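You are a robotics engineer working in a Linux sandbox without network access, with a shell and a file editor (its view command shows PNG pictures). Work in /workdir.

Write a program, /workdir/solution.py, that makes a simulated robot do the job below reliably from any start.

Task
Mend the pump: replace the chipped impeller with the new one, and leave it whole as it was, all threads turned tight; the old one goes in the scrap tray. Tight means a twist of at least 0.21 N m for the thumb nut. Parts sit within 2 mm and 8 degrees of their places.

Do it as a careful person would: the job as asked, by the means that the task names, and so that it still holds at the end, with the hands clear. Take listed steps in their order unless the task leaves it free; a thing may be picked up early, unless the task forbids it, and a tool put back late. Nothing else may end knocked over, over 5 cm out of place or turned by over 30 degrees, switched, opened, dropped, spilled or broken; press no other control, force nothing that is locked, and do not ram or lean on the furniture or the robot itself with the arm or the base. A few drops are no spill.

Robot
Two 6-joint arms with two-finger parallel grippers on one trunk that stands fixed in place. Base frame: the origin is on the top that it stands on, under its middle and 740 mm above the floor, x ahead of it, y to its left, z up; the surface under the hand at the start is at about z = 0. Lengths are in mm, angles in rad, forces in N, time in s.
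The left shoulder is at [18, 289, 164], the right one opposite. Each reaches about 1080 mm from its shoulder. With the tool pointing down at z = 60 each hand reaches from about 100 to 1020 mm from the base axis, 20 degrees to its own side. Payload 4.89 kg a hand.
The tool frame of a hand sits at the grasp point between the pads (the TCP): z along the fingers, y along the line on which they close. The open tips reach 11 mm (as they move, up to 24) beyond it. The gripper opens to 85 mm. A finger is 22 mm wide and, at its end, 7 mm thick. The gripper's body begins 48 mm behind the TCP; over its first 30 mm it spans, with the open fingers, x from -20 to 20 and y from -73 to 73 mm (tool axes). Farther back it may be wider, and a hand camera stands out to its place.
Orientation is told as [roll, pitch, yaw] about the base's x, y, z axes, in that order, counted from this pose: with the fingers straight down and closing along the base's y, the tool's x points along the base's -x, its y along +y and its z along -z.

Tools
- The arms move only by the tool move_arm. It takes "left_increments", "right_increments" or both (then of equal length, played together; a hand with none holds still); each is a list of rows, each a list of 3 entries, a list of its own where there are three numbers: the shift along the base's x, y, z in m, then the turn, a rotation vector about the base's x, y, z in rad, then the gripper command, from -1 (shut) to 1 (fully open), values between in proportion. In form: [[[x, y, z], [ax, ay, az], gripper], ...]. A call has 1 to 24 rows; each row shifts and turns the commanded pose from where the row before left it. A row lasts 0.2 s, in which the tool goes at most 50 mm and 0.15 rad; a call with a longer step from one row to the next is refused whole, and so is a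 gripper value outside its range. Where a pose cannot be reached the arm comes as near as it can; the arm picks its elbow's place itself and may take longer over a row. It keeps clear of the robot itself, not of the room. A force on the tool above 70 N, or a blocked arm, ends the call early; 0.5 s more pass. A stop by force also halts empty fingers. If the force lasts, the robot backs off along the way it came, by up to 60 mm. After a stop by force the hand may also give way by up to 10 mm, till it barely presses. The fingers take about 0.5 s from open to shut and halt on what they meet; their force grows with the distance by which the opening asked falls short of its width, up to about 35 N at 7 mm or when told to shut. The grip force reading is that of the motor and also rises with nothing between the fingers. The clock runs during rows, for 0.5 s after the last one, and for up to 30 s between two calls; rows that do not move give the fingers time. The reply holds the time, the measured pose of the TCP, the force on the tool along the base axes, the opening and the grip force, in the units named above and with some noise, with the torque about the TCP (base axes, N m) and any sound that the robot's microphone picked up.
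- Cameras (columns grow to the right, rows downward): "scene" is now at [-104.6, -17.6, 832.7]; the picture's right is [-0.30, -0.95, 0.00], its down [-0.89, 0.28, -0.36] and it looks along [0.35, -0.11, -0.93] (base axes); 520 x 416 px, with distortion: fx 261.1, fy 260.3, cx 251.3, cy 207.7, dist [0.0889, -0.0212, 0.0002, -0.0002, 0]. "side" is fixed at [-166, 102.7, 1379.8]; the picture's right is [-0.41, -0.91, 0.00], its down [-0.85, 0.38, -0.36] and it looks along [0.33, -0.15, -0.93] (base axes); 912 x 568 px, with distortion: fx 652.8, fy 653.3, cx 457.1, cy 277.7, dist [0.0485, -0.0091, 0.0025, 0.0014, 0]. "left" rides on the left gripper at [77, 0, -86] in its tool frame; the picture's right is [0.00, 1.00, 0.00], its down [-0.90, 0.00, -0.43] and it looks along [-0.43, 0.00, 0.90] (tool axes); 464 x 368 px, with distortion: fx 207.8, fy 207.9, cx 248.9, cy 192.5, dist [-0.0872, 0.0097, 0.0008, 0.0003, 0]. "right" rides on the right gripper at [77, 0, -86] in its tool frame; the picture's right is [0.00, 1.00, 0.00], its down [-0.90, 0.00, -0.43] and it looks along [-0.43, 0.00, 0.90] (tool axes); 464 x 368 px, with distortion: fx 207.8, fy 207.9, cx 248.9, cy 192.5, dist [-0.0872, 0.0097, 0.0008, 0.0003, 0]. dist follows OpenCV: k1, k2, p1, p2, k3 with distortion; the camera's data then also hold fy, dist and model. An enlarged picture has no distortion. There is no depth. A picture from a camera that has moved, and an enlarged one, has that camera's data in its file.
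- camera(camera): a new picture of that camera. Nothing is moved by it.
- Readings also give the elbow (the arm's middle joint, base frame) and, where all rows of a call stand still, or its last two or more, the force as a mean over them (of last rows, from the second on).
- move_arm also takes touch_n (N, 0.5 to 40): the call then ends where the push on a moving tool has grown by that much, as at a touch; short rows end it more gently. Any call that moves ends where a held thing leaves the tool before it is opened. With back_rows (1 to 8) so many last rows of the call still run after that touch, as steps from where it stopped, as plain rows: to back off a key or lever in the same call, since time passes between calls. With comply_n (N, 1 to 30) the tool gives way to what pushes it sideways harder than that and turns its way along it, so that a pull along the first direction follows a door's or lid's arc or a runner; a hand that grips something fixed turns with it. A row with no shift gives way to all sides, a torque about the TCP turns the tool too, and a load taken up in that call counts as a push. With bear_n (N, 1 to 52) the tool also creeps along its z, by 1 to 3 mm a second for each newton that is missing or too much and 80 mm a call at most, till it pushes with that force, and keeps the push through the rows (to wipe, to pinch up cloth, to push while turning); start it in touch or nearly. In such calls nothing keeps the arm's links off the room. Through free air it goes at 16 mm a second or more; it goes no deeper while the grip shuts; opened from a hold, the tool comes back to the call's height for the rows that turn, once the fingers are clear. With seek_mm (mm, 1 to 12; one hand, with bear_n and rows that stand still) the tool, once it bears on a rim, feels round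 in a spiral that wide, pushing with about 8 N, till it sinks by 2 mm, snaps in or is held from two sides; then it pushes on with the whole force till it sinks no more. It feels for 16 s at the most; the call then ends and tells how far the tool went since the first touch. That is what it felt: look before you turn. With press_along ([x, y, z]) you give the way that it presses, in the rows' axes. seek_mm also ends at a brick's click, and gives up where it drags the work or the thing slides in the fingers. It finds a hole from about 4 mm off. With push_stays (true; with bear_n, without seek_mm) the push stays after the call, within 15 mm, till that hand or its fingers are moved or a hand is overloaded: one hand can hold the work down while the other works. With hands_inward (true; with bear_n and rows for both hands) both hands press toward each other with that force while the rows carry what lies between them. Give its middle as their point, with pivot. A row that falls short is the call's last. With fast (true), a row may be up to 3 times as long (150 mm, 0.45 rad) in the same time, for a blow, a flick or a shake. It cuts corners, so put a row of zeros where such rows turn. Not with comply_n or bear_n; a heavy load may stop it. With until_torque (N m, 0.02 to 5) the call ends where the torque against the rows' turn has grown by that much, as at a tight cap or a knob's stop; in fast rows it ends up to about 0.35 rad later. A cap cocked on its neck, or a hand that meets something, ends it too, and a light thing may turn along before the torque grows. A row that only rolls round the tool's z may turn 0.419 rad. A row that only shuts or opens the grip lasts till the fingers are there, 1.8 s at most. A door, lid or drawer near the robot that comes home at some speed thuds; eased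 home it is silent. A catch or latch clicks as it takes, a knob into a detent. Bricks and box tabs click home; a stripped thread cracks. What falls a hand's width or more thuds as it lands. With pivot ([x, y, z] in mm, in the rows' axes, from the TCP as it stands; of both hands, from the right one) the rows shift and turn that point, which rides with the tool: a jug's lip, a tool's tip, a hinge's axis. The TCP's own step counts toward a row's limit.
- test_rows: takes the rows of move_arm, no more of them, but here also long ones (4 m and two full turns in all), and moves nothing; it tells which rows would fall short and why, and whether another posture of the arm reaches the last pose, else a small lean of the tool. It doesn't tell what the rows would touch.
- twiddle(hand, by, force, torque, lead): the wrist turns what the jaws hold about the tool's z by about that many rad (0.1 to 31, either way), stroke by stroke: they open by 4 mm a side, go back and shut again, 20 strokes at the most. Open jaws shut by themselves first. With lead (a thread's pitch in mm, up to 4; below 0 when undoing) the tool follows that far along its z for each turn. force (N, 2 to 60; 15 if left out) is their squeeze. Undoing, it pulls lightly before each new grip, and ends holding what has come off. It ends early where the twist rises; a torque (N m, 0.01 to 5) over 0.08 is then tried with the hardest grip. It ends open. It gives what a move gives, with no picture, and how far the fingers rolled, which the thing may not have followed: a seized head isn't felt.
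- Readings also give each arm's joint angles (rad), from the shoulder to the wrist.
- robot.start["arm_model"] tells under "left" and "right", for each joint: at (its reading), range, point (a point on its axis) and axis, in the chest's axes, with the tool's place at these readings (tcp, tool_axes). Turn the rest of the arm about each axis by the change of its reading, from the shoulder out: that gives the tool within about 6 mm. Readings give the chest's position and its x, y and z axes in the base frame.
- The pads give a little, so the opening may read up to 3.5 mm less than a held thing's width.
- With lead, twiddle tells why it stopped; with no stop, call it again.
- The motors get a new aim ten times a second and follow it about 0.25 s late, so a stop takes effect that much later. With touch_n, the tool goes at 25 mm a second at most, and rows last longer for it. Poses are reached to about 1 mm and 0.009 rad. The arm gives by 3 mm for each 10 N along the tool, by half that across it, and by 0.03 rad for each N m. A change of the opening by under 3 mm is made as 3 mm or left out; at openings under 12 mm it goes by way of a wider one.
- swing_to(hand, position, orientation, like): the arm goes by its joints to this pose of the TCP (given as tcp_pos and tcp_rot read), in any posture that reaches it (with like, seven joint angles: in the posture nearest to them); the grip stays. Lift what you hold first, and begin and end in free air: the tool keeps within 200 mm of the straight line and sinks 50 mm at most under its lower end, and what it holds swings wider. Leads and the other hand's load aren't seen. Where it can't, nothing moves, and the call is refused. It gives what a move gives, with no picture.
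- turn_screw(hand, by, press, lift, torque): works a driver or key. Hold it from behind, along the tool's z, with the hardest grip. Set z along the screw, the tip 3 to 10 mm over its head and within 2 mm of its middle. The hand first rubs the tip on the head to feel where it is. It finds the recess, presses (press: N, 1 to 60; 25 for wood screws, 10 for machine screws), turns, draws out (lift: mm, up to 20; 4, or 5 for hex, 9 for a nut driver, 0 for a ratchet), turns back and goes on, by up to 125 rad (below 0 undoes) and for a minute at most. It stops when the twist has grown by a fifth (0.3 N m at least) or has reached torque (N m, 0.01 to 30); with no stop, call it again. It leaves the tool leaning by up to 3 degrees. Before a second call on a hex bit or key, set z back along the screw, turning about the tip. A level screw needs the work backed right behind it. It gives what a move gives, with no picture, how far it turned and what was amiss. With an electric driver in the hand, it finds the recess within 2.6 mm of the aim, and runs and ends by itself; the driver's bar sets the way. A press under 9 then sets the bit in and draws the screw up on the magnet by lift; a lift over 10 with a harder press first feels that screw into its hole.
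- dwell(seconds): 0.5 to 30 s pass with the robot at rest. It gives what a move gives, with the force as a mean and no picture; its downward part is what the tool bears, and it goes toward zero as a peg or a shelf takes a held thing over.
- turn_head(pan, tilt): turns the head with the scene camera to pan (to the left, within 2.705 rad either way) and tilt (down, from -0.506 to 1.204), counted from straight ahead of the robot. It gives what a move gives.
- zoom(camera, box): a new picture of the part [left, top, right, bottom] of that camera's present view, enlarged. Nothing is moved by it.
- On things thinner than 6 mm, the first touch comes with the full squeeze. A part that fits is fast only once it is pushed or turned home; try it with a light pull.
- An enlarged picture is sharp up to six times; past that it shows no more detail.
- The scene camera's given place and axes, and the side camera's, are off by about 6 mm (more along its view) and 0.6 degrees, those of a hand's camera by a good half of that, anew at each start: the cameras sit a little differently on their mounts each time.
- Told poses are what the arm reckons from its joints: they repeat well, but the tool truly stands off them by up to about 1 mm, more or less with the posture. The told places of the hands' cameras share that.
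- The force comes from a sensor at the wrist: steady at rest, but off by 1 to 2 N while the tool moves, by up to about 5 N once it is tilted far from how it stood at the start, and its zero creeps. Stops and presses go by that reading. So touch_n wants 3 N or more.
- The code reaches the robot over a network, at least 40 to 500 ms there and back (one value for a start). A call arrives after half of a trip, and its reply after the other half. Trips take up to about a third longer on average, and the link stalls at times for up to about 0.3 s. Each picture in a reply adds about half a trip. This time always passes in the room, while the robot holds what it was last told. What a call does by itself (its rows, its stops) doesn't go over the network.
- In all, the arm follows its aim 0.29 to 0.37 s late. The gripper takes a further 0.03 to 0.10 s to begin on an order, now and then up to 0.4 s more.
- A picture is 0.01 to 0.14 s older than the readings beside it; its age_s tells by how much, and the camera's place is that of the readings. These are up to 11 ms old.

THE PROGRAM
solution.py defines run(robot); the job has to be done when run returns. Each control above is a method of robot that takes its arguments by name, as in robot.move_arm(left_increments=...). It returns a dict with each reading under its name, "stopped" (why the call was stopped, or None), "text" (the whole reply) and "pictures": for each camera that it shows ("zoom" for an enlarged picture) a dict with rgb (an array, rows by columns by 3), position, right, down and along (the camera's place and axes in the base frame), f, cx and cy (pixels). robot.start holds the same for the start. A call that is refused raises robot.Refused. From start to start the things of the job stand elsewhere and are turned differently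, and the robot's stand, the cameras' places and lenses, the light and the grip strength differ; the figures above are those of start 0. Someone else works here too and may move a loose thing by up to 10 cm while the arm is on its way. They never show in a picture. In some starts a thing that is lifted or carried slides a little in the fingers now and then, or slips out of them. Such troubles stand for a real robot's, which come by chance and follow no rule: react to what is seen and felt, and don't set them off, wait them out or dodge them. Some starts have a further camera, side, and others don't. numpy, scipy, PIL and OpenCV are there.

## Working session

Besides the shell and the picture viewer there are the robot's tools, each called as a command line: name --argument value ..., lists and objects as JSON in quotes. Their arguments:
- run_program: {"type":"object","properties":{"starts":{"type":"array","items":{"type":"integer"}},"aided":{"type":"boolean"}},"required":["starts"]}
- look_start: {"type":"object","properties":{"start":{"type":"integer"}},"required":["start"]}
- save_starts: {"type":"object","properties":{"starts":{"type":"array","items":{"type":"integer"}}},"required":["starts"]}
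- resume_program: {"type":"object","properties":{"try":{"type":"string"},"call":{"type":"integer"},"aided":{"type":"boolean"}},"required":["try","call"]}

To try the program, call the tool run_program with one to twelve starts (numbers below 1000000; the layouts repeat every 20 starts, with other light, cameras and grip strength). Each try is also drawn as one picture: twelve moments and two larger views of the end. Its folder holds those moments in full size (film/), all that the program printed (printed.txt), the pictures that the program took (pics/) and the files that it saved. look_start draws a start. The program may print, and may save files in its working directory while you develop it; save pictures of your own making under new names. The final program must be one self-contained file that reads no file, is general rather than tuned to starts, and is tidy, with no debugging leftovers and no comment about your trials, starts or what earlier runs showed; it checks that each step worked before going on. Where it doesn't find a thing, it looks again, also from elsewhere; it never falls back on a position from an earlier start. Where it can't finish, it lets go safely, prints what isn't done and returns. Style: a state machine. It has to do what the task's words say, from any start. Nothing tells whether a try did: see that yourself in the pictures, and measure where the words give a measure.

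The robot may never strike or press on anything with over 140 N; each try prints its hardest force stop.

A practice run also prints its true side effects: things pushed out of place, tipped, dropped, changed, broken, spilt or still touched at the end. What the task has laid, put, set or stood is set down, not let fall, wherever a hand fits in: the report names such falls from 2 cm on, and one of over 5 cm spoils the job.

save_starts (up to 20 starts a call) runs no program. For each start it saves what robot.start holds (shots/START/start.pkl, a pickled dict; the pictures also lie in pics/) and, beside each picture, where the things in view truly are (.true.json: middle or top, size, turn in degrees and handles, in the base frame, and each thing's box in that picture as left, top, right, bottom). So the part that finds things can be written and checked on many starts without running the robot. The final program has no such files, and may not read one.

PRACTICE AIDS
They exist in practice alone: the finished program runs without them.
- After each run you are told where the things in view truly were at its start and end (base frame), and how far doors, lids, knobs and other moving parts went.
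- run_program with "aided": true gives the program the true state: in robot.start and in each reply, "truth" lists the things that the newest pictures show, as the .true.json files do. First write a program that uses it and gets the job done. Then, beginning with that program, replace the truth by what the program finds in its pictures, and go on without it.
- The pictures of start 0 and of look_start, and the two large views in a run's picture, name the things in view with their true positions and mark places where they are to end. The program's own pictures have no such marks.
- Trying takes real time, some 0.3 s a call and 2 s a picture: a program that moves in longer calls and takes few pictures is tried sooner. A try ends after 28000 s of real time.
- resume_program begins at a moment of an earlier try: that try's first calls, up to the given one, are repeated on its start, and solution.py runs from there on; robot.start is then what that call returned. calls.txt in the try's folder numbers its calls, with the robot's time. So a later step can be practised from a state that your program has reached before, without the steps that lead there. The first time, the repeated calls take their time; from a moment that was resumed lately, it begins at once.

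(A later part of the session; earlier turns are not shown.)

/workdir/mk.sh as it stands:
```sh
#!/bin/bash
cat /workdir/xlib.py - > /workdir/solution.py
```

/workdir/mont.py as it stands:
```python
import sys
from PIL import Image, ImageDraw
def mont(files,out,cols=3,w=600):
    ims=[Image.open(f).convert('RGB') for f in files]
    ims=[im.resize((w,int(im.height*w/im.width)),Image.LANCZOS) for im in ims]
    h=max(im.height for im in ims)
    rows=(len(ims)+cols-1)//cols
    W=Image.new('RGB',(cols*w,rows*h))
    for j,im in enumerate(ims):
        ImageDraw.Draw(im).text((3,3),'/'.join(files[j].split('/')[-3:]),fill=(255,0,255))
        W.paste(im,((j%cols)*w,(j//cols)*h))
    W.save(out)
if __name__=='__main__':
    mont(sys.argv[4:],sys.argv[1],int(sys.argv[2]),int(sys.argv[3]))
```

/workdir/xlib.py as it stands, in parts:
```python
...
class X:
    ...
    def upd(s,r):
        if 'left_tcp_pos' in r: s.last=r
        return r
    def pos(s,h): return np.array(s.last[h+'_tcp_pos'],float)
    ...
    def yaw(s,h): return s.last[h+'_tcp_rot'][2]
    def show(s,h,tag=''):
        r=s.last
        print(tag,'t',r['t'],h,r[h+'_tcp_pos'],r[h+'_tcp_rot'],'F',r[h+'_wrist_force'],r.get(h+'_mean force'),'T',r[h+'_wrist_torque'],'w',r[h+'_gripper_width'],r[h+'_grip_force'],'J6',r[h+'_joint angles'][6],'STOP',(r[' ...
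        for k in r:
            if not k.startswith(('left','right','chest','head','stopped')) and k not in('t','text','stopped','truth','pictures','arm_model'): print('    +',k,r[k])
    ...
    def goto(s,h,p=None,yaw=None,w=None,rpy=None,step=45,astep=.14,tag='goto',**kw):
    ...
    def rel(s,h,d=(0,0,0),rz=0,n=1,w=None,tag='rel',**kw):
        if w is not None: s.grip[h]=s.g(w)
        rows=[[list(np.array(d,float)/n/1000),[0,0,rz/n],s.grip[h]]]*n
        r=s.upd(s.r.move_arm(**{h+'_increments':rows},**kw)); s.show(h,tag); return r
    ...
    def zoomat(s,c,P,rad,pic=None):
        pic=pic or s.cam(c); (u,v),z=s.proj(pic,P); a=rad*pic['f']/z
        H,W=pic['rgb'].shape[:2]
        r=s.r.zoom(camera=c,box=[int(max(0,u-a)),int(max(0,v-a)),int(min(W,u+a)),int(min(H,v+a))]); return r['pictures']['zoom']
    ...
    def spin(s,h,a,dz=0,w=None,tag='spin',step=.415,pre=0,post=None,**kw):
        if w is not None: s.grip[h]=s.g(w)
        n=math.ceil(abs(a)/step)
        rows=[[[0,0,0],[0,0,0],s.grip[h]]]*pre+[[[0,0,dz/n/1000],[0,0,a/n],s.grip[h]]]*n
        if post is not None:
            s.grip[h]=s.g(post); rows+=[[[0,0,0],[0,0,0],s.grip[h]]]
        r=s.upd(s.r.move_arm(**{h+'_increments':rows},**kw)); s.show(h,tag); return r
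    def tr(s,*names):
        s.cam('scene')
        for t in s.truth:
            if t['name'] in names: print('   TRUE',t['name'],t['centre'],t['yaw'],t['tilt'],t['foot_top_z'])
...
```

```bash
cd /workdir; cat >> xlib.py <<'EOF'
    def fine(s,h,p,yaw,n=2):
        for i in range(n): s.goto(h,p,yaw,tag='fine')
EOF
./mk.sh <<'EOF'
def run(robot):
    x=X(robot); h='right'; x.grip[h]=-1
    x.goto('left',[400,480,380],0)
    x.goto(h,[268,-287,170],0.087)
    x.goto(h,[268,-287,60],0.087)
    x.rel(h,[0,0,-25],n=5,touch_n=3)
    x.rel(h,w=35,n=1)
    x.goto(h,[268,-287,190],0.087)
    x.zoomat(h,[268,-287,20],80); x.tr('chipped impeller')
    print(robot.test_rows(right_increments=[[[-0.143,0.443,0],[0,0,0],0],[[0,0,-0.145],[0,0,-0.57],0]])['text'])
    x.goto(h,[200,156,190],-0.489)
    x.zoomat(h,[125,156,15],40)
    x.goto(h,[125,156,100],-0.489)
    x.zoomat(h,[125,156,15],40)
    x.goto(h,[125,156,45],-0.489)
    x.rel(h,w=0,n=1)
    x.goto(h,[125,156,180],-0.489)
    x.zoomat(h,[125,156,150],40); x.tr('new impeller')
    x.goto(h,[261.2,27.2,180],0.087)
    x.fine(h,[261.2,27.2,128],0.087)
    x.zoomat(h,[261,27,90],40); x.tr('new impeller')
    x.rel(h,[0,0,-20],n=10,touch_n=4)
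    for i in range(12):
        r=x.rel(h,[0,0,-1.5],n=2)
        if r['right_wrist_force'][2]>30: break
    x.tr('new impeller')
    x.zoomat(h,[261,27,90],40)
    x.rel(h,[0,0,8],n=2)
    x.rel(h,w=30,n=1)
    x.goto(h,[261.2,27.2,170],0.087)
    x.zoomat(h,[261,27,90],40); x.tr('new impeller')
    # strainer
    x.goto(h,[171.5,-110,170],0.087,w=55)
    x.fine(h,[171.5,-110,32.5],0.087)
    x.rel(h,w=0,n=1)
    x.goto(h,[171.5,-110,170],0.087)
    x.goto(h,[261,27,170],0.087)
    x.fine(h,[261,27,133],0.087)
    x.rel(h,[0,0,-26],n=10,touch_n=4)
    x.rel(h,w=55,n=1)
    x.goto(h,[261,27,190],0.087); x.tr('fluff strainer')
    # cover
    x.goto(h,[299.5,189.3,190],0.087)
    x.fine(h,[299.5,189.3,53],0.087)
    x.rel(h,w=0,n=1)
    x.goto(h,[299.5,189.3,190],0.087)
    x.goto(h,[261.2,27,190],0.087)
    x.fine(h,[261.2,27,160],0.087)
    x.zoomat(h,[261,27,110],75)
    x.rel(h,[0,0,-28],n=10,touch_n=4)
    x.rel(h,w=50,n=1)
    x.goto(h,[261,27,190],0.087); x.tr('pump cover')
    # nut
    x.goto(h,[300.7,-129.8,190],0.087,w=42)
    x.fine(h,[300.7,-129.8,34],0.087)
    x.rel(h,w=0,n=1)
    x.goto(h,[300.7,-129.8,160],0.087)
    x.goto(h,[266.2,-26.8,160],0.087)
    x.spin(h,3.5)
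    x.fine(h,[266.2,-26.8,140],x.yaw(h))
    x.zoomat(h,[266,-27,110],40)
    x.rel(h,[0,0,-16],n=8,touch_n=4)
    x.tr('thumb nut')
    for i in range(9):
        r=x.spin(h,-5.7,dz=-0.9,w=0,pre=1,until_torque=0.15)
        x.tr('thumb nut')
        if r['stopped']: print(r['text']); break
        x.spin(h,5.7,w=38,pre=1)
    for i in range(8):
        x.spin(h,-0.04); x.rel(h,n=3)
    x.tr('thumb nut')
EOF
```

```text
(no output)
```

resume_program --try "008_start0" --call 161 --aided true

```text
start 0: the program ran to its end; ended at 576 s after 129 calls; force stops 0; side effects: pump nut is still touched; picture: runs/009_start0/film.png
truly, at the start (base frame, mm): new impeller middle [125.0, 156.0, 16.0], turned -28.0 degrees; fluff strainer middle [261.0, 27.0, 91.0], turned -85.0 degrees; pump cover middle [261.0, 27.0, 108.0], turned -85.0 degrees; thumb nut middle [256.0, 80.0, 104.0], turned -85.0 degrees; thumb nut middle [266.0, -27.0, 104.0], turned -85.0 degrees; chipped impeller middle [261.0, 27.0, 80.0], turned -85.0 degrees; pump scrap top [268.0, -287.0, 4.0], turned -120.0 degrees; pump leaflet middle [513.0, 126.0, 133.0], turned -76.0 degrees
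truly, at the end (base frame, mm): new impeller middle [262.0, 27.0, 81.0], turned 6.0 degrees; fluff strainer middle [262.0, 27.0, 91.0], turned -84.0 degrees; pump cover middle [261.0, 27.0, 108.0], turned -85.0 degrees; thumb nut middle [339.0, -90.0, 14.0], turned -176.0 degrees; thumb nut middle [266.0, -27.0, 104.0], turned 35.0 degrees; chipped impeller middle [269.0, -287.0, 20.0], turned -84.0 degrees; pump scrap top [268.0, -287.0, 4.0], turned -120.0 degrees; pump leaflet middle [513.0, 126.0, 133.0], turned -76.0 degrees; scrap tray middle [268.0, -287.0, 14.0], turned -120.0 degrees
ue grew by the amount asked; the commanded pose is now the measured one
spin t 558.8 right [265.7, -26.9, 126.1] [-0.005, 0.002, -0.134] F [-0.1, -0.4, 0.5] None T [0.16, 0.04, 0.29] w 27.2 34.9 J6 0.916 STOP 
rel t 560.1 right [265.7, -26.9, 126.1] [-0.005, 0.002, -0.139] F [0.4, 0.9, -0.4] [0.92, 0.23, 0.81] T [0.17, -0.12, 0.2] w 27.2 34.9 J6 0.923 STOP 
spin t 561.1 right [265.7, -26.8, 126.1] [-0.005, 0.002, -0.175] F [-0.4, -1.8, 2.2] None T [-0.05, 0.26, 0.25] w 27.2 34.8 J6 0.958 STOP 
rel t 562.4 right [265.7, -26.9, 126.1] [-0.003, 0.002, -0.182] F [2.4, 2.3, -0.9] [0.76, 0.24, 0.32] T [-0.43, 0.16, 0.12] w 27.2 34.6 J6 0.963 STOP 
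spin t 563.4 right [265.7, -26.8, 126.1] [-0.004, 0.004, -0.215] F [-0.5, -1.6, 2.1] None T [-0.11, 0.16, 0.29] w 27.2 34.5 J6 0.997 STOP 
rel t 564.7 right [265.7, -26.8, 126.1] [-0.004, 0.003, -0.222] F [-0.8, -2.2, 3.0] [0.19, -0.29, 1.02] T [-0.08, 0.25, 0.06] w 27.2 35.2 J6 1.004 STOP 
spin t 565.7 right [265.8, -26.8, 126.1] [-0.003, 0.004, -0.256] F [1.9, 1.5, -0.1] None T [-0.22, 0.12, 0.43] w 27.2 34.8 J6 1.037 STOP 
rel t 567.1 right [265.8, -26.9, 126.1] [-0.004, 0.003, -0.264] F [-0.8, -1.8, 1.9] [0.63, 0.35, 1.02] T [0.28, 0.12, 0.13] w 27.2 35.0 J6 1.045 STOP 
spin t 568.0 right [265.8, -26.9, 126.1] [-0.003, 0.003, -0.291] F [-0.6, -1.9, 2.5] None T [0.07, 0.11, 0.4] w 27.2 34.4 J6 1.073 STOP 
rel t 569.4 right [265.8, -26.9, 126.1] [-0.003, 0.004, -0.3] F [1.2, 1.0, 0.1] [0.65, 0.01, 1.3] T [0.13, -0.1, 0.25] w 27.6 34.5 J6 1.082 STOP 
spin t 570.3 right [265.8, -26.9, 126.1] [-0.004, 0.003, -0.333] F [-1.0, -1.9, 2.6] None T [0.14, 0.01, 0.41] w 27.6 34.8 J6 1.114 STOP 
rel t 571.7 right [265.8, -26.9, 126.1] [-0.002, 0.003, -0.341] F [1.5, 1.5, -0.2] [0.42, 0.16, 1.16] T [-0.46, 0.17, 0.13] w 27.6 34.6 J6 1.121 STOP 
spin t 572.6 right [265.8, -26.9, 126.1] [-0.004, 0.004, -0.37] F [-0.7, -1.8, 3.0] None T [-0.03, 0.16, 0.45] w 27.6 34.9 J6 1.152 STOP 
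rel t 574.0 right [265.8, -26.9, 126.0] [-0.002, 0.003, -0.381] F [3.1, 3.1, -0.1] [0.91, 0.06, 1.11] T [-0.23, 0.06, 0.26] w 27.6 34.4 J6 1.161 STOP 
spin t 574.9 right [265.8, -26.9, 126.0] [-0.002, 0.004, -0.408] F [2.2, 0.6, 0.6] None T [-0.14, 0.18, 0.49] w 27.6 34.4 J6 1.19 STOP 
rel t 576.3 right [265.8, -26.9, 126.0] [-0.002, 0.004, -0.419] F [1.9, 0.5, 0.8] [0.98, -0.47, 2.11] T [-0.32, 0.37, 0.17] w 27.6 35.0 J6 1.199 STOP 
   TRUE thumb nut [339.0, -90.0, 14.0] -176.0 0 [0.0, 28.0]
   TRUE thumb nut [266.0, -27.0, 104.0] 35.0 0 [90.0, 118.0]
```

```bash
cd /workdir; d=$(ls -d runs/* | tail -1); echo $d; mkdir -p data; cp -r $d/pics data/$(basename $d); grep -v '^goto' $d/printed.txt | sed 's/ right / /; s/ None / /' | head -n 78; python3 mont.py /tmp/a.png 4 464 $(ls $d/pics/*zoom.png | sort | tail -n 9)
```

```text
runs/009_start0
rel t 413.2 [269.1, -287.2, 48.6] [0.0, 0.0, 0.084] F [1.0, 0.0, 0.8] T [-0.01, 0.12, 0.02] w 16.0 34.5 J6 -0.091 STOP stopped in row 5 (right hand): the force on the tool changed by as muc
rel t 414.3 [269.1, -287.2, 48.6] [0.0, 0.0, 0.084] F [1.0, -0.2, 0.2] [0.88, -0.1, 0.26] T [0.0, 0.13, 0.02] w 35.6 0.0 J6 -0.091 STOP 
   TRUE chipped impeller [269.0, -287.0, 20.0] -84.0 0 [4.0, 35.0]
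right hand would fall short: row 1, 2 (row 1: the arm would meet the other arm; short by 6.0 mm and 0.0 rad; another posture of the arm reaches the last pose)
rel t 423.8 [125.6, 156.4, 45.0] [0.0, 0.005, -0.494] F [0.9, 0.6, 1.5] [0.83, 0.5, 1.43] T [-0.06, 0.1, 0.03] w 16.0 34.5 J6 1.716 STOP 
   TRUE new impeller [125.0, 157.0, 71.0] -28.0 0 [55.0, 86.0]
fine t 428.3 [261.0, 28.6, 128.3] [-0.002, 0.003, 0.082] F [0.4, -0.3, 1.2] T [0.03, 0.05, 0.02] w 16.0 35.1 J6 0.791 STOP 
fine t 429.3 [261.7, 26.8, 128.8] [-0.002, 0.004, 0.091] F [0.6, -0.3, -0.1] T [0.03, 0.09, 0.02] w 16.0 34.6 J6 0.778 STOP 
   TRUE new impeller [261.0, 27.0, 99.0] 6.0 0 [84.0, 115.0]
rel t 431.6 [261.5, 26.6, 120.5] [-0.002, 0.004, 0.091] F [1.0, 0.5, -0.2] T [0.0, 0.06, 0.01] w 16.0 35.0 J6 0.778 STOP stopped in row 6 (right hand): the force on the tool changed by as muc
rel t 432.7 [261.6, 26.6, 120.5] [-0.002, 0.004, 0.091] F [-0.1, -0.4, 2.9] T [-0.02, 0.04, 0.02] w 16.0 34.9 J6 0.778 STOP 
rel t 433.9 [262.0, 26.8, 119.4] [-0.002, 0.004, 0.091] F [0.3, -1.0, 5.2] T [0.02, 0.12, 0.02] w 16.0 34.7 J6 0.778 STOP 
rel t 435.0 [262.2, 27.1, 118.7] [-0.002, 0.004, 0.091] F [-0.2, -0.7, 6.1] T [-0.06, 0.09, 0.02] w 16.0 35.0 J6 0.778 STOP 
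rel t 436.2 [262.1, 27.1, 118.5] [-0.002, 0.0, 0.091] F [-0.9, -1.5, 10.0] T [-0.16, 0.18, 0.02] w 16.0 34.9 J6 0.778 STOP 
rel t 437.3 [262.2, 27.0, 117.5] [0.004, -0.002, 0.091] F [0.1, 1.1, 10.1] T [-0.1, 0.14, 0.02] w 16.0 34.6 J6 0.778 STOP 
rel t 438.5 [262.2, 26.9, 116.4] [0.002, -0.002, 0.091] F [-0.2, 0.9, 13.7] T [-0.11, 0.13, 0.02] w 16.0 34.4 J6 0.778 STOP 
rel t 439.6 [262.0, 27.0, 116.0] [0.002, -0.005, 0.091] F [1.1, -0.8, 16.6] T [-0.13, 0.09, 0.02] w 16.0 34.2 J6 0.78 STOP 
rel t 440.8 [262.4, 27.1, 114.6] [0.002, -0.002, 0.091] F [-0.6, -0.2, 16.5] T [-0.11, 0.15, 0.01] w 16.0 34.5 J6 0.778 STOP 
rel t 442.0 [262.3, 27.1, 114.2] [0.0, -0.004, 0.091] F [0.7, -1.7, 19.2] T [-0.12, 0.11, 0.02] w 16.0 35.4 J6 0.78 STOP 
rel t 443.1 [262.2, 27.2, 113.6] [0.0, -0.006, 0.091] F [0.8, -2.1, 20.4] T [-0.17, 0.15, 0.02] w 16.0 35.2 J6 0.78 STOP 
rel t 444.3 [262.3, 27.1, 111.6] [0.0, -0.006, 0.091] F [0.3, -2.9, 21.0] T [-0.15, 0.14, 0.01] w 16.0 34.8 J6 0.78 STOP 
rel t 445.4 [262.0, 27.2, 109.8] [0.0, -0.004, 0.091] F [0.1, -3.1, 20.7] T [-0.18, 0.16, 0.01] w 16.0 34.4 J6 0.78 STOP 
   TRUE new impeller [262.0, 27.0, 81.0] 6.0 1 [65.0, 96.0]
rel t 447.1 [262.0, 27.1, 109.7] [0.0, -0.006, 0.091] F [4.1, 2.4, -0.8] T [-0.09, 0.06, 0.02] w 16.0 34.7 J6 0.78 STOP 
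rel t 448.2 [261.0, 26.4, 109.8] [0.0, -0.006, 0.091] F [0.7, 0.2, -0.3] [1.12, 0.63, 0.1] T [-0.04, 0.11, 0.01] w 30.4 0.1 J6 0.782 STOP 
   TRUE new impeller [262.0, 27.0, 81.0] 6.0 1 [65.0, 96.0]
fine t 453.0 [171.7, -110.0, 32.9] [-0.007, 0.0, 0.091] F [0.1, 1.0, 0.2] T [-0.16, 0.02, 0.02] w 55.6 0.1 J6 0.719 STOP 
fine t 453.9 [171.1, -109.6, 32.2] [0.004, -0.005, 0.082] F [0.3, 0.6, 0.4] T [-0.11, 0.06, 0.03] w 55.6 0.2 J6 0.728 STOP 
rel t 455.1 [171.4, -109.3, 32.4] [0.004, -0.005, 0.082] F [0.8, 1.0, 0.4] [0.66, 1.06, 0.44] T [-0.16, 0.13, 0.02] w 36.0 34.3 J6 0.728 STOP 
fine t 459.2 [260.7, 26.5, 132.9] [-0.002, -0.004, 0.089] F [0.9, 0.0, 0.7] T [-0.01, 0.13, 0.02] w 36.0 34.8 J6 0.784 STOP 
fine t 460.1 [260.8, 26.6, 133.0] [-0.002, -0.002, 0.089] F [0.9, 0.1, 0.9] T [-0.03, 0.14, 0.02] w 36.0 34.7 J6 0.784 STOP 
rel t 462.9 [261.3, 27.3, 112.3] [-0.002, -0.002, 0.089] F [0.9, 0.7, 1.0] T [-0.07, 0.09, 0.01] w 36.0 35.2 J6 0.784 STOP stopped in row 10 (right hand): the force on the tool changed by as mu
rel t 464.0 [261.3, 27.3, 112.2] [-0.002, -0.002, 0.089] F [0.8, 0.6, 0.1] [0.65, 0.57, 0.61] T [-0.1, 0.12, 0.02] w 55.2 0.1 J6 0.784 STOP 
   TRUE fluff strainer [262.0, 27.0, 91.0] -84.0 0 [80.0, 102.0]
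fine t 468.4 [299.2, 188.7, 53.4] [0.002, -0.003, 0.089] F [0.4, 0.6, 0.6] T [-0.09, 0.06, 0.03] w 55.2 0.1 J6 0.901 STOP 
fine t 469.4 [299.6, 189.7, 53.6] [0.004, -0.003, 0.089] F [0.5, 0.1, 0.7] T [-0.04, 0.08, 0.02] w 55.2 0.1 J6 0.902 STOP 
rel t 471.6 [299.5, 189.8, 53.7] [0.004, -0.002, 0.087] F [0.6, -0.4, 3.1] [0.42, 0.28, 2.12] T [0.05, 0.13, 0.01] w 27.6 34.6 J6 0.902 STOP 
fine t 475.8 [261.1, 27.2, 159.7] [0.005, -0.001, 0.087] F [0.9, -0.1, -0.5] T [0.0, 0.15, 0.02] w 27.6 34.4 J6 0.784 STOP 
fine t 476.7 [261.9, 27.2, 160.4] [-0.003, 0.0, 0.087] F [0.7, 0.7, -0.3] T [-0.12, 0.11, 0.01] w 27.6 34.5 J6 0.784 STOP 
rel t 479.7 [262.0, 27.5, 137.8] [0.0, 0.0, 0.087] F [1.2, 1.0, 0.9] T [0.01, 0.17, 0.01] w 27.6 34.8 J6 0.784 STOP stopped in row 10 (right hand): the force on the tool changed by as mu
rel t 480.9 [262.0, 27.5, 137.8] [0.0, 0.0, 0.087] F [1.2, 0.3, 0.0] [1.08, 0.59, 0.38] T [-0.06, 0.18, 0.02] w 50.0 0.0 J6 0.784 STOP 
   TRUE pump cover [261.0, 27.0, 108.0] -85.0 0 [84.0, 132.0]
fine t 485.3 [300.6, -130.0, 34.7] [-0.007, -0.002, 0.087] F [0.7, -0.2, 0.1] T [0.02, 0.11, 0.03] w 41.6 0.0 J6 0.433 STOP 
fine t 486.3 [301.7, -129.4, 33.6] [-0.004, 0.007, 0.087] F [0.4, -0.6, 1.0] T [0.08, 0.06, 0.03] w 41.6 0.1 J6 0.428 STOP 
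rel t 487.4 [301.8, -129.4, 33.8] [-0.004, 0.007, 0.087] F [0.6, -0.2, 0.9] [0.31, -0.41, 1.04] T [0.02, 0.12, 0.02] w 27.6 34.6 J6 0.428 STOP 
spin t 492.7 [266.7, -27.0, 160.2] [-0.004, -0.006, -2.7] F [0.5, 0.7, -0.3] T [-0.11, 0.09, 0.01] w 27.6 34.7 J6 -2.806 STOP 
fine t 493.7 [266.2, -26.9, 140.0] [0.004, 0.002, -2.691] F [0.1, 0.0, 0.5] T [-0.01, 0.04, 0.03] w 27.6 35.2 J6 -2.808 STOP 
fine t 494.6 [266.2, -26.9, 139.9] [0.002, 0.002, -2.702] F [0.6, 0.1, 0.3] T [-0.03, 0.11, 0.02] w 27.6 34.2 J6 -2.8 STOP 
rel t 496.4 [265.9, -27.0, 136.4] [0.002, 0.002, -2.7] F [0.1, 0.4, 1.4] T [-0.08, 0.05, 0.02] w 27.6 35.0 J6 -2.8 STOP stopped in row 4 (right hand): the force on the tool changed by as muc
   TRUE thumb nut [339.0, -90.0, 14.0] -176.0 0 [0.0, 28.0]
   TRUE thumb nut [267.0, -27.0, 116.0] 27.0 0 [103.0, 130.0]
spin t 500.3 [265.8, -27.3, 135.1] [-0.007, -0.002, -2.121] F [-0.9, -2.8, 0.6] T [-0.06, 0.11, 0.02] w 27.6 34.6 J6 2.899 STOP 
   TRUE thumb nut [339.0, -90.0, 14.0] -176.0 0 [0.0, 28.0]
   TRUE thumb nut [267.0, -26.0, 115.0] 61.0 1 [101.0, 129.0]
spin t 504.4 [266.2, -26.4, 135.2] [0.002, 0.002, -2.706] F [0.4, 0.7, 0.3] T [-0.12, 0.07, 0.01] w 37.9 0.1 J6 -2.793 STOP 
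spin t 509.2 [266.3, -26.8, 134.3] [0.002, 0.003, -2.121] F [0.1, 0.8, 1.1] T [-0.15, -0.06, 0.03] w 27.6 34.7 J6 2.902 STOP 
   TRUE thumb nut [339.0, -90.0, 14.0] -176.0 0 [0.0, 28.0]
   TRUE thumb nut [266.0, -27.0, 109.0] 95.0 0 [95.0, 123.0]
spin t 513.3 [266.2, -26.4, 133.7] [0.0, 0.002, -2.702] F [0.9, -0.4, -0.3] T [0.03, 0.13, 0.02] w 38.4 0.0 J6 -2.8 STOP 
spin t 517.6 [266.4, -26.6, 132.9] [0.0, 0.004, -2.122] F [0.9, -0.6, 3.2] T [-0.13, -0.13, 0.05] w 28.0 34.6 J6 2.902 STOP 
   TRUE thumb nut [339.0, -90.0, 14.0] -176.0 0 [0.0, 28.0]
   TRUE thumb nut [266.0, -27.0, 108.0] 129.0 0 [94.0, 122.0]
spin t 521.8 [266.1, -26.6, 132.3] [0.0, 0.0, -2.702] F [1.1, 0.3, 0.9] T [-0.06, 0.17, 0.01] w 38.4 0.1 J6 -2.8 STOP 
spin t 525.7 [266.4, -26.8, 131.8] [0.0, 0.002, -2.124] F [0.2, -1.4, 3.1] T [0.0, -0.05, 0.04] w 27.6 35.2 J6 2.904 STOP 
   TRUE thumb nut [339.0, -90.0, 14.0] -176.0 0 [0.0, 28.0]
   TRUE thumb nut [266.0, -27.0, 107.0] 162.0 0 [93.0, 121.0]
spin t 529.8 [266.3, -26.7, 131.3] [-0.005, 0.0, -2.703] F [0.1, 0.3, -0.1] T [-0.06, 0.04, 0.02] w 38.4 0.0 J6 -2.8 STOP 
spin t 534.2 [266.4, -27.1, 130.2] [-0.004, 0.004, -2.124] F [0.2, -0.7, 2.7] T [-0.09, 0.06, 0.04] w 28.0 34.8 J6 2.902 STOP 
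   TRUE thumb nut [339.0, -90.0, 14.0] -176.0 0 [0.0, 28.0]
   TRUE thumb nut [266.0, -27.0, 106.0] -165.0 0 [92.0, 120.0]
spin t 538.3 [266.1, -26.8, 129.2] [0.002, 0.002, -2.705] F [0.6, -0.1, 0.0] T [-0.01, 0.1, 0.01] w 38.4 0.0 J6 -2.794 STOP 
spin t 542.3 [266.0, -27.1, 128.6] [0.002, 0.002, -2.119] F [0.5, -0.3, 0.5] T [-0.06, 0.07, 0.05] w 27.6 34.3 J6 2.901 STOP 
   TRUE thumb nut [339.0, -90.0, 14.0] -176.0 0 [0.0, 28.0]
   TRUE thumb nut [266.0, -27.0, 105.0] -131.0 0 [91.0, 119.0]
spin t 546.4 [266.0, -26.6, 128.2] [-0.007, 0.004, -2.705] F [0.7, 0.3, 0.9] T [-0.06, 0.11, 0.02] w 37.9 0.0 J6 -2.8 STOP 
spin t 550.3 [266.4, -26.8, 127.2] [-0.002, 0.003, -2.122] F [0.4, 0.1, 3.1] T [-0.21, 0.06, 0.05] w 28.0 35.2 J6 2.902 STOP 
   TRUE thumb nut [339.0, -90.0, 14.0] -176.0 0 [0.0, 28.0]
   TRUE thumb nut [266.0, -27.0, 104.0] -97.0 0 [91.0, 118.0]
```

View /tmp/a.png

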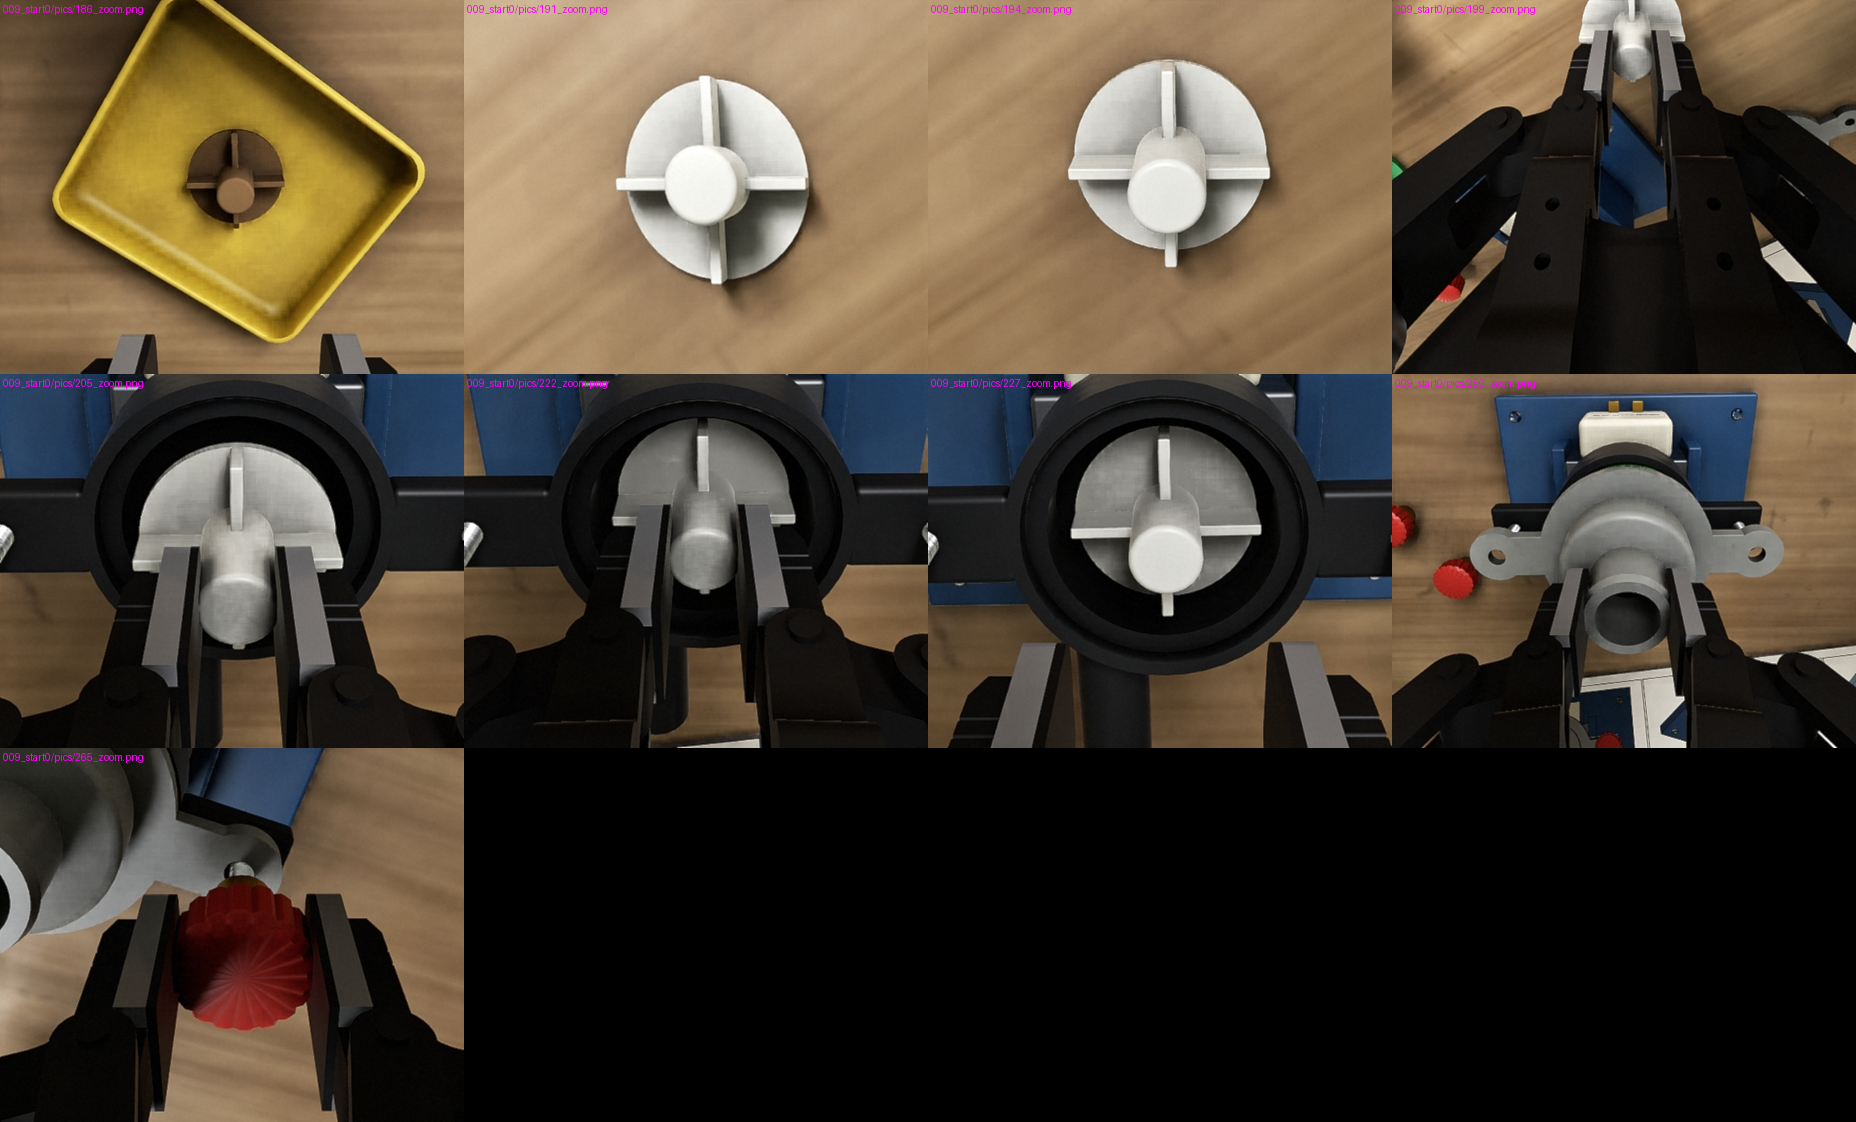

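```bash
cd /workdir; d=runs/009_start0; grep -v '^goto' $d/printed.txt | sed 's/ right / /; s/ None / /' | tail -n +79 | grep -v '^left' | head -n 22; grep '^goto' $d/printed.txt | head -n 10| sed 's/ right / /; s/ None / /'; tail -n 32 $d/calls.txt | tr '\n' ';'; ls data/009_start0 | wc -l; ls data/009_start0 | grep png | tr '\n' ' '
```

```text
spin t 554.5 [266.2, -26.6, 126.6] [-0.005, 0.0, -2.702] F [0.3, 0.6, 0.3] T [-0.1, 0.04, 0.01] w 38.4 0.1 J6 -2.803 STOP 
spin t 557.6 [265.7, -26.8, 126.1] [-0.005, 0.002, -0.154] F [-0.2, -0.8, 1.3] T [-0.17, 0.21, -0.26] w 27.2 34.4 J6 0.935 STOP stopped in row 12 (right hand): the torque grew by the amount asked; t
   TRUE thumb nut [339.0, -90.0, 14.0] -176.0 0 [0.0, 28.0]
   TRUE thumb nut [266.0, -27.0, 104.0] 49.0 0 [90.0, 118.0]
t: 557.6
right_tcp_pos: [265.7, -26.8, 126.1]
right_tcp_rot: [-0.005, 0.002, -0.154]
right_wrist_force: [-0.2, -0.8, 1.3]
right_wrist_torque: [-0.17, 0.21, -0.26]
right_gripper_width: 27.2
right_grip_force: 34.4
right_joint angles: [0.782, 0.0, 0.0, 2.168, 2.162, 1.573, 0.935]
right_elbow: [55.0, -414.9, 588.9]
right joints allow a turn about the tool's z of: [2.094, -3.84]
chest position: [-0.1, -0.2, 164.2]
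chest axes: [[1.0, 0.0, 0.0], [0.0, 1.0, 0.0], [0.0, 0.0, 1.0]]
head pan, tilt: [-0.307, 1.199]
stopped in row 12 (right hand): the torque grew by the amount asked; the commanded pose is now the measured one
spin t 558.8 [265.7, -26.9, 126.1] [-0.005, 0.002, -0.134] F [-0.1, -0.4, 0.5] T [0.16, 0.04, 0.29] w 27.2 34.9 J6 0.916 STOP 
rel t 560.1 [265.7, -26.9, 126.1] [-0.005, 0.002, -0.139] F [0.4, 0.9, -0.4] [0.92, 0.23, 0.81] T [0.17, -0.12, 0.2] w 27.2 34.9 J6 0.923 STOP 
spin t 561.1 [265.7, -26.8, 126.1] [-0.005, 0.002, -0.175] F [-0.4, -1.8, 2.2] T [-0.05, 0.26, 0.25] w 27.2 34.8 J6 0.958 STOP 
rel t 562.4 [265.7, -26.9, 126.1] [-0.003, 0.002, -0.182] F [2.4, 2.3, -0.9] [0.76, 0.24, 0.32] T [-0.43, 0.16, 0.12] w 27.2 34.6 J6 0.963 STOP 
goto t 409.1 left [400.1, 480.2, 380.0] [-0.005, 0.003, 0.0] F [-0.1, -0.1, -0.3] T [0.01, -0.03, 0.0] w 85.3 0.1 J6 -0.576 STOP 
goto t 410.3 [267.8, -287.5, 169.7] [0.001, -0.002, 0.086] F [0.9, 1.1, -0.1] T [-0.19, 0.14, 0.02] w 16.0 34.6 J6 -0.094 STOP 
goto t 411.6 [268.6, -287.1, 60.3] [0.0, 0.0, 0.084] F [0.4, 0.2, 0.7] T [-0.04, 0.05, 0.03] w 16.0 34.9 J6 -0.089 STOP 
goto t 415.9 [267.0, -286.7, 190.2] [0.0, -0.002, 0.084] F [0.8, -0.7, -0.5] T [0.08, 0.1, 0.01] w 35.6 0.0 J6 -0.087 STOP 
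goto t 419.4 [200.2, 156.3, 190.2] [-0.007, 0.005, -0.483] F [1.0, -0.3, 0.1] T [0.03, 0.14, 0.02] w 35.6 0.1 J6 1.587 STOP 
goto t 421.1 [142.2, 155.6, 120.9] [0.005, -0.002, -0.483] F [1.1, 0.1, 0.1] T [-0.03, 0.16, 0.02] w 35.6 0.0 J6 1.681 STOP 
goto t 422.6 [125.7, 156.9, 45.1] [0.0, 0.005, -0.494] F [0.9, 0.0, 1.2] T [-0.01, 0.13, 0.02] w 35.6 0.1 J6 1.716 STOP 
goto t 424.9 [125.2, 156.0, 100.3] [0.0, 0.005, -0.494] F [0.1, 0.4, -1.2] T [-0.07, 0.01, 0.0] w 16.0 34.6 J6 1.716 STOP 
goto t 427.2 [261.1, 26.2, 179.1] [0.002, -0.007, 0.091] F [0.4, 0.3, -0.6] T [-0.08, 0.07, 0.02] w 16.0 34.8 J6 0.78 STOP 
goto t 449.4 [261.1, 27.3, 169.9] [0.0, 0.004, 0.082] F [0.7, 0.2, 0.1] T [-0.05, 0.1, 0.01] w 30.4 0.0 J6 0.789 STOP 
259 521.8 s move_arm;260 525.7 s move_arm;261 525.8 s camera;262 529.8 s move_arm;263 534.2 s move_arm;264 534.3 s camera;265 538.3 s move_arm;266 542.3 s move_arm;267 542.4 s camera;268 546.4 s move_arm;269 550.3 s move_arm;270 550.5 s camera;271 554.5 s move_arm;272 557.6 s move_arm;273 557.7 s camera;274 558.8 s move_arm;275 560.1 s move_arm;276 561.1 s move_arm;277 562.4 s move_arm;278 563.4 s move_arm;279 564.7 s move_arm;280 565.7 s move_arm;281 567.1 s move_arm;282 568.0 s move_arm;283 569.4 s move_arm;284 570.3 s move_arm;285 571.7 s move_arm;286 572.6 s move_arm;287 574.0 s move_arm;288 574.9 s move_arm;289 576.3 s move_arm;290 576.4 s camera;70
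185_right.png 186_zoom.png 187_scene.png 190_right.png 191_zoom.png 193_right.png 194_zoom.png 198_right.png 199_zoom.png 200_scene.png 204_right.png 205_zoom.png 206_scene.png 220_scene.png 221_right.png 222_zoom.png 226_right.png 227_zoom.png 228_scene.png 240_scene.png 249_right.png 250_zoom.png 254_scene.png 264_right.png 265_zoom.png 267_scene.png 269_scene.png 272_scene.png 275_scene.png 278_scene.png 281_scene.png 284_scene.png 287_scene.png 290_scene.png 307_scene.png 
```

View /workdir/runs/009_start0/film.png

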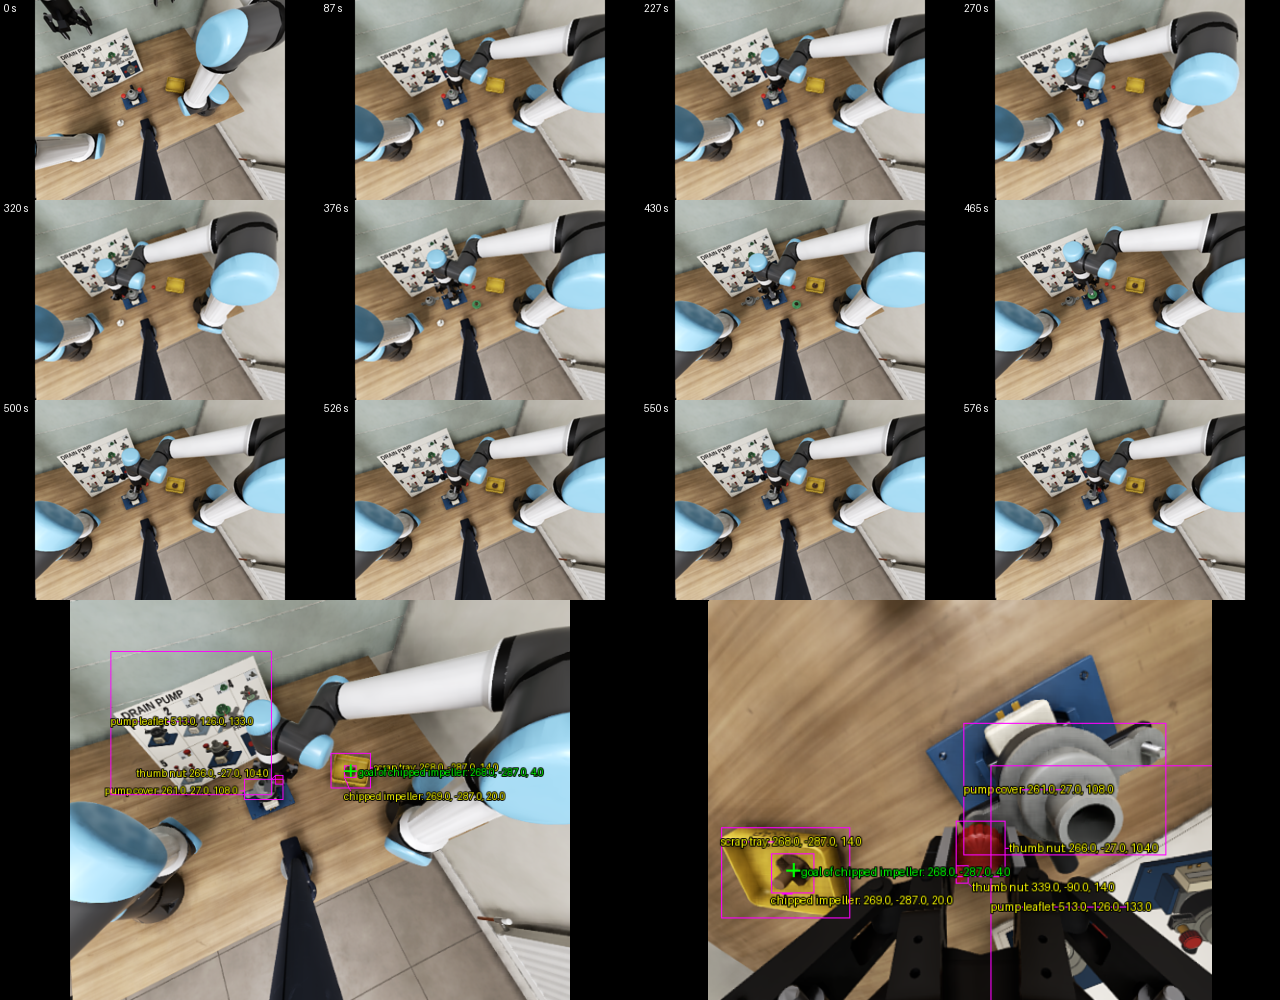

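```bash
cd /workdir; python3 -c "
import pickle,numpy as np
from scipy.spatial.transform import Rotation as Rot
np.set_printoptions(precision=4,suppress=True,linewidth=200)
R0=np.diag([-1.,1,-1])
for i in range(8):
    s=pickle.load(open(f'shots/{i}/start.pkl','rb'))
    for h in('left','right'):
        R=Rot.from_euler('xyz',s[h+'_tcp_rot']).as_matrix()@R0; p=s['pictures'][h]
        print(i,h,(R.T@(p['position']-s[h+'_tcp_pos'])).round(1),R.T@p['right'],R.T@p['along'],p['f'],p['cx'],p['cy'],p['dist'][:2])
"
./mk.sh <<'EOF'
import re,pickle
def arc(x,h,ang,rad,z):
    b=np.array([60,420 if h=='left' else -420]); p=x.pos(h); d=p[:2]-b
    a0=math.atan2(d[1],d[0]); r0=np.hypot(*d); n=20; rows=[]; prev=p
    for k in range(1,n+1):
        t=k/n; a=a0+(ang-a0)*t; u=min(1,2*t); r=r0+(rad-r0)*u
        q=np.array([b[0]+r*math.cos(a),b[1]+r*math.sin(a),p[2]+(z-p[2])*u])
        for j in range(2): rows.append([list((q-prev)/2000),[0,0,(ang-a0)/n/2],1])
        prev=q
    for i in (0,20): x.upd(x.r.move_arm(**{h+'_increments':rows[i:i+20]})); 
    x.show(h,'arc'); print(x.last[h+'_joint angles'],x.last[h+'_elbow'])
def rmap(x,h,z,yaw,g=0.):
    ys=np.arange(-460,461,40); print('map',h,z,yaw)
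    if h=='left': ys=ys[::-1]
    why={}
    for X_ in range(20,461,40):
        prev=x.pos(h); rows=[]; dy=yaw-x.yaw(h)
        for y in ys:
            q=np.array([X_,y,z]); rows.append([list((q-prev)/1000),[0,0,dy],g]); dy=0; prev=q
        t=x.r.test_rows(**{h+'_increments':rows})['text']
        bad=[]
        m=re.search(r'fall short: rows? ([\d, ]+)',t)
        if m: bad=[int(v) for v in m.group(1).replace(',',' ').split()]
        s=''.join('#' if i+1 in bad else '.' for i in range(len(ys)))
        print(f'{X_:4d}',s if h=='left' else s[::-1],t[t.find('('):][:70] if m else t[:100])
def run(robot):
    x=X(robot); h='right'
    arc(x,'left',2.1,330,420)
    x.goto(h,[380,-420,400],0)
    r=robot.turn_head(pan=0,tilt=1.15); print(r['pictures'].keys())
    r=robot.camera(camera='scene'); print(r.keys()); robot.camera(camera='side')
    robot.zoom(camera='scene',box=[130,100,370,290])
    x.goto(h,[380,-300,200],0)
    rmap(x,h,45,0); rmap(x,h,150,0); rmap(x,h,45,2.5)
    x.goto(h,[380,-420,400],0)
    arc(x,'left',-0.3,330,420)
    x.goto('left',[330,330,200],0)
    rmap(x,'left',45,0); rmap(x,'left',45,-2.5)
EOF
```

```text
0 left [ 76.5  -0.6 -86.5] [-0.0024  1.      0.0007] [-0.4316 -0.0017  0.902 ] 207.8 248.9 192.5 [-0.0872  0.0097]
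0 right [ 75.8   0.7 -85.7] [-0.0017  1.      0.0016] [-0.4311 -0.0022  0.9023] 207.8 248.9 192.5 [-0.0872  0.0097]
1 left [ 76.1  -0.6 -86.4] [-0.002   1.     -0.0014] [-0.4308  0.0005  0.9025] 207.8 248.9 192.5 [-0.0872  0.0097]
1 right [ 75.7   0.7 -85.4] [-0.0016  1.     -0.0014] [-0.4299  0.0006  0.9028] 207.8 248.9 192.5 [-0.0872  0.0097]
2 left [ 76.4  -0.5 -86.5] [0.0001 1.     0.0007] [-0.43   -0.0006  0.9028] 207.8 248.9 192.5 [-0.0872  0.0097]
2 right [ 75.9   0.6 -85.6] [-0.0002  1.     -0.0004] [-0.4296  0.0003  0.9031] 207.8 248.9 192.5 [-0.0872  0.0097]
3 left [ 76.7  -0.5 -86.1] [-0.0006  1.      0.0012] [-0.4296 -0.0014  0.903 ] 207.8 248.9 192.5 [-0.0872  0.0097]
3 right [ 75.9   0.6 -85.6] [0.0012 1.     0.0002] [-0.4294  0.0003  0.9031] 207.8 248.9 192.5 [-0.0872  0.0097]
4 left [ 76.   -0.5 -86.2] [-0.002   1.     -0.0013] [-0.4291  0.0002  0.9033] 207.8 248.9 192.5 [-0.0872  0.0097]
4 right [ 75.8   0.8 -85.7] [-0.0014  1.     -0.0001] [-0.429  -0.0006  0.9033] 207.8 248.9 192.5 [-0.0872  0.0097]
5 left [ 76.3  -0.6 -86.5] [-0.0006  1.     -0.0009] [-0.4297  0.0007  0.903 ] 207.8 248.9 192.5 [-0.0872  0.0097]
5 right [ 76.    0.9 -85.5] [ 0.0005  1.     -0.0011] [-0.4304  0.0012  0.9026] 207.8 248.9 192.5 [-0.0872  0.0097]
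6 left [ 76.3  -0.7 -86.5] [0.0009 1.     0.001 ] [-0.4294 -0.0005  0.903 ] 207.8 248.9 192.5 [-0.0872  0.0097]
6 right [ 76.    0.9 -85.8] [ 0.0003  1.     -0.0002] [-0.4297  0.0003  0.903 ] 207.8 248.9 192.5 [-0.0872  0.0097]
7 left [ 76.7  -0.7 -86.2] [ 0.0008  1.     -0.0012] [-0.4309  0.0015  0.9024] 207.8 248.9 192.5 [-0.0872  0.0097]
7 right [ 75.6   0.8 -85.6] [ 0.0003  1.     -0.0014] [-0.43    0.0013  0.9029] 207.8 248.9 192.5 [-0.0872  0.0097]
```

run_program --starts '[0]' --aided true

```text
start 0: the program ran to its end; ended at 35 s after 72 calls; force stops 0; side effects: none; picture: runs/010_start0/film.png
truly, at the start (base frame, mm): new impeller middle [125.0, 156.0, 16.0], turned -28.0 degrees; fluff strainer middle [261.0, 27.0, 91.0], turned -85.0 degrees; pump cover middle [261.0, 27.0, 108.0], turned -85.0 degrees; thumb nut middle [256.0, 80.0, 104.0], turned -85.0 degrees; thumb nut middle [266.0, -27.0, 104.0], turned -85.0 degrees; chipped impeller middle [261.0, 27.0, 80.0], turned -85.0 degrees; pump scrap top [268.0, -287.0, 4.0], turned -120.0 degrees; pump leaflet middle [513.0, 126.0, 133.0], turned -76.0 degrees
truly, at the end (base frame, mm): new impeller middle [125.0, 156.0, 16.0], turned -28.0 degrees; fluff strainer middle [261.0, 27.0, 91.0], turned -85.0 degrees; pump cover middle [261.0, 27.0, 108.0], turned -85.0 degrees; thumb nut middle [256.0, 80.0, 104.0], turned -85.0 degrees; thumb nut middle [266.0, -27.0, 104.0], turned -85.0 degrees; chipped impeller middle [261.0, 27.0, 80.0], turned -85.0 degrees; pump scrap top [268.0, -287.0, 4.0], turned -120.0 degrees; pump leaflet middle [513.0, 126.0, 133.0], turned -76.0 degrees; scrap tray middle [268.0, -287.0, 14.0], turned -120.0 degrees
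.04, -0.01, 0.02] w 85.3 0.0 J6 -0.166 STOP 
map left 45 0
  20 ######################## (row 1: the arm would meet the robot's body; short by 254.0 mm and 0.0
  60 ######################## (row 1: the arm would meet the robot's body; short by 219.0 mm and 0.0
 100 ######################## (row 1: the arm would meet the robot's body; short by 186.0 mm and 0.0
 140 ######################## (row 1: the arm would meet the robot's body; short by 154.0 mm and 0.0
 180 ######################## (row 1: the arm would meet the robot's body; short by 122.0 mm and 0.0
 220 ######################## (row 1: the arm would meet the robot's body; short by 79.0 mm and 0.0 
 260 ######################## (row 1: the arm would meet the robot's body; short by 27.0 mm and 0.0 
 300 ...................##### (row 20: the arm would meet the other arm; short by 26.0 mm and 0.0 ra
 340 .......................# (row 24: joint 3 at its end (1 is at the shoulder); short by 5.0 mm an
 380 .......................# (row 24: joint 3 at its end (1 is at the shoulder); short by 20.0 mm a
 420 .......................# (row 24: joint 3 at its end (1 is at the shoulder); short by 35.0 mm a
 460 ......................## (row 23: joint 3 at its end (1 is at the shoulder); short by 12.0 mm a
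map left 45 -2.5
  20 ######################## (row 1: the arm would meet the robot's body; short by 276.0 mm and 1.8
  60 ######################## (row 1: the arm would meet the robot's body; short by 244.0 mm and 1.8
 100 ######################## (row 1: the arm would meet the robot's body; short by 213.0 mm and 1.7
 140 ######################## (row 1: the arm would meet the robot's body; short by 182.0 mm and 1.6
 180 ######################## (row 1: the arm would meet the robot's body; short by 147.0 mm and 1.4
 220 ########.........####### (row 1: the arm would meet the robot's body; short by 79.0 mm and 0.85
 260 ######################## (row 1: the arm would meet the robot's body; short by 27.0 mm and 0.31
 300 ##...................... (row 1: joint 6 at its end (1 is at the shoulder); short by 12.0 mm an
 340 #......................# (row 1: joint 6 at its end (1 is at the shoulder); short by 5.0 mm and
 380 .......................# (row 24: joint 3 at its end (1 is at the shoulder); short by 20.0 mm a
 420 .......................# (row 24: joint 3 at its end (1 is at the shoulder); short by 35.0 mm a
 460 ......................## (row 23: joint 3 at its end (1 is at the shoulder); short by 12.0 mm a
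```

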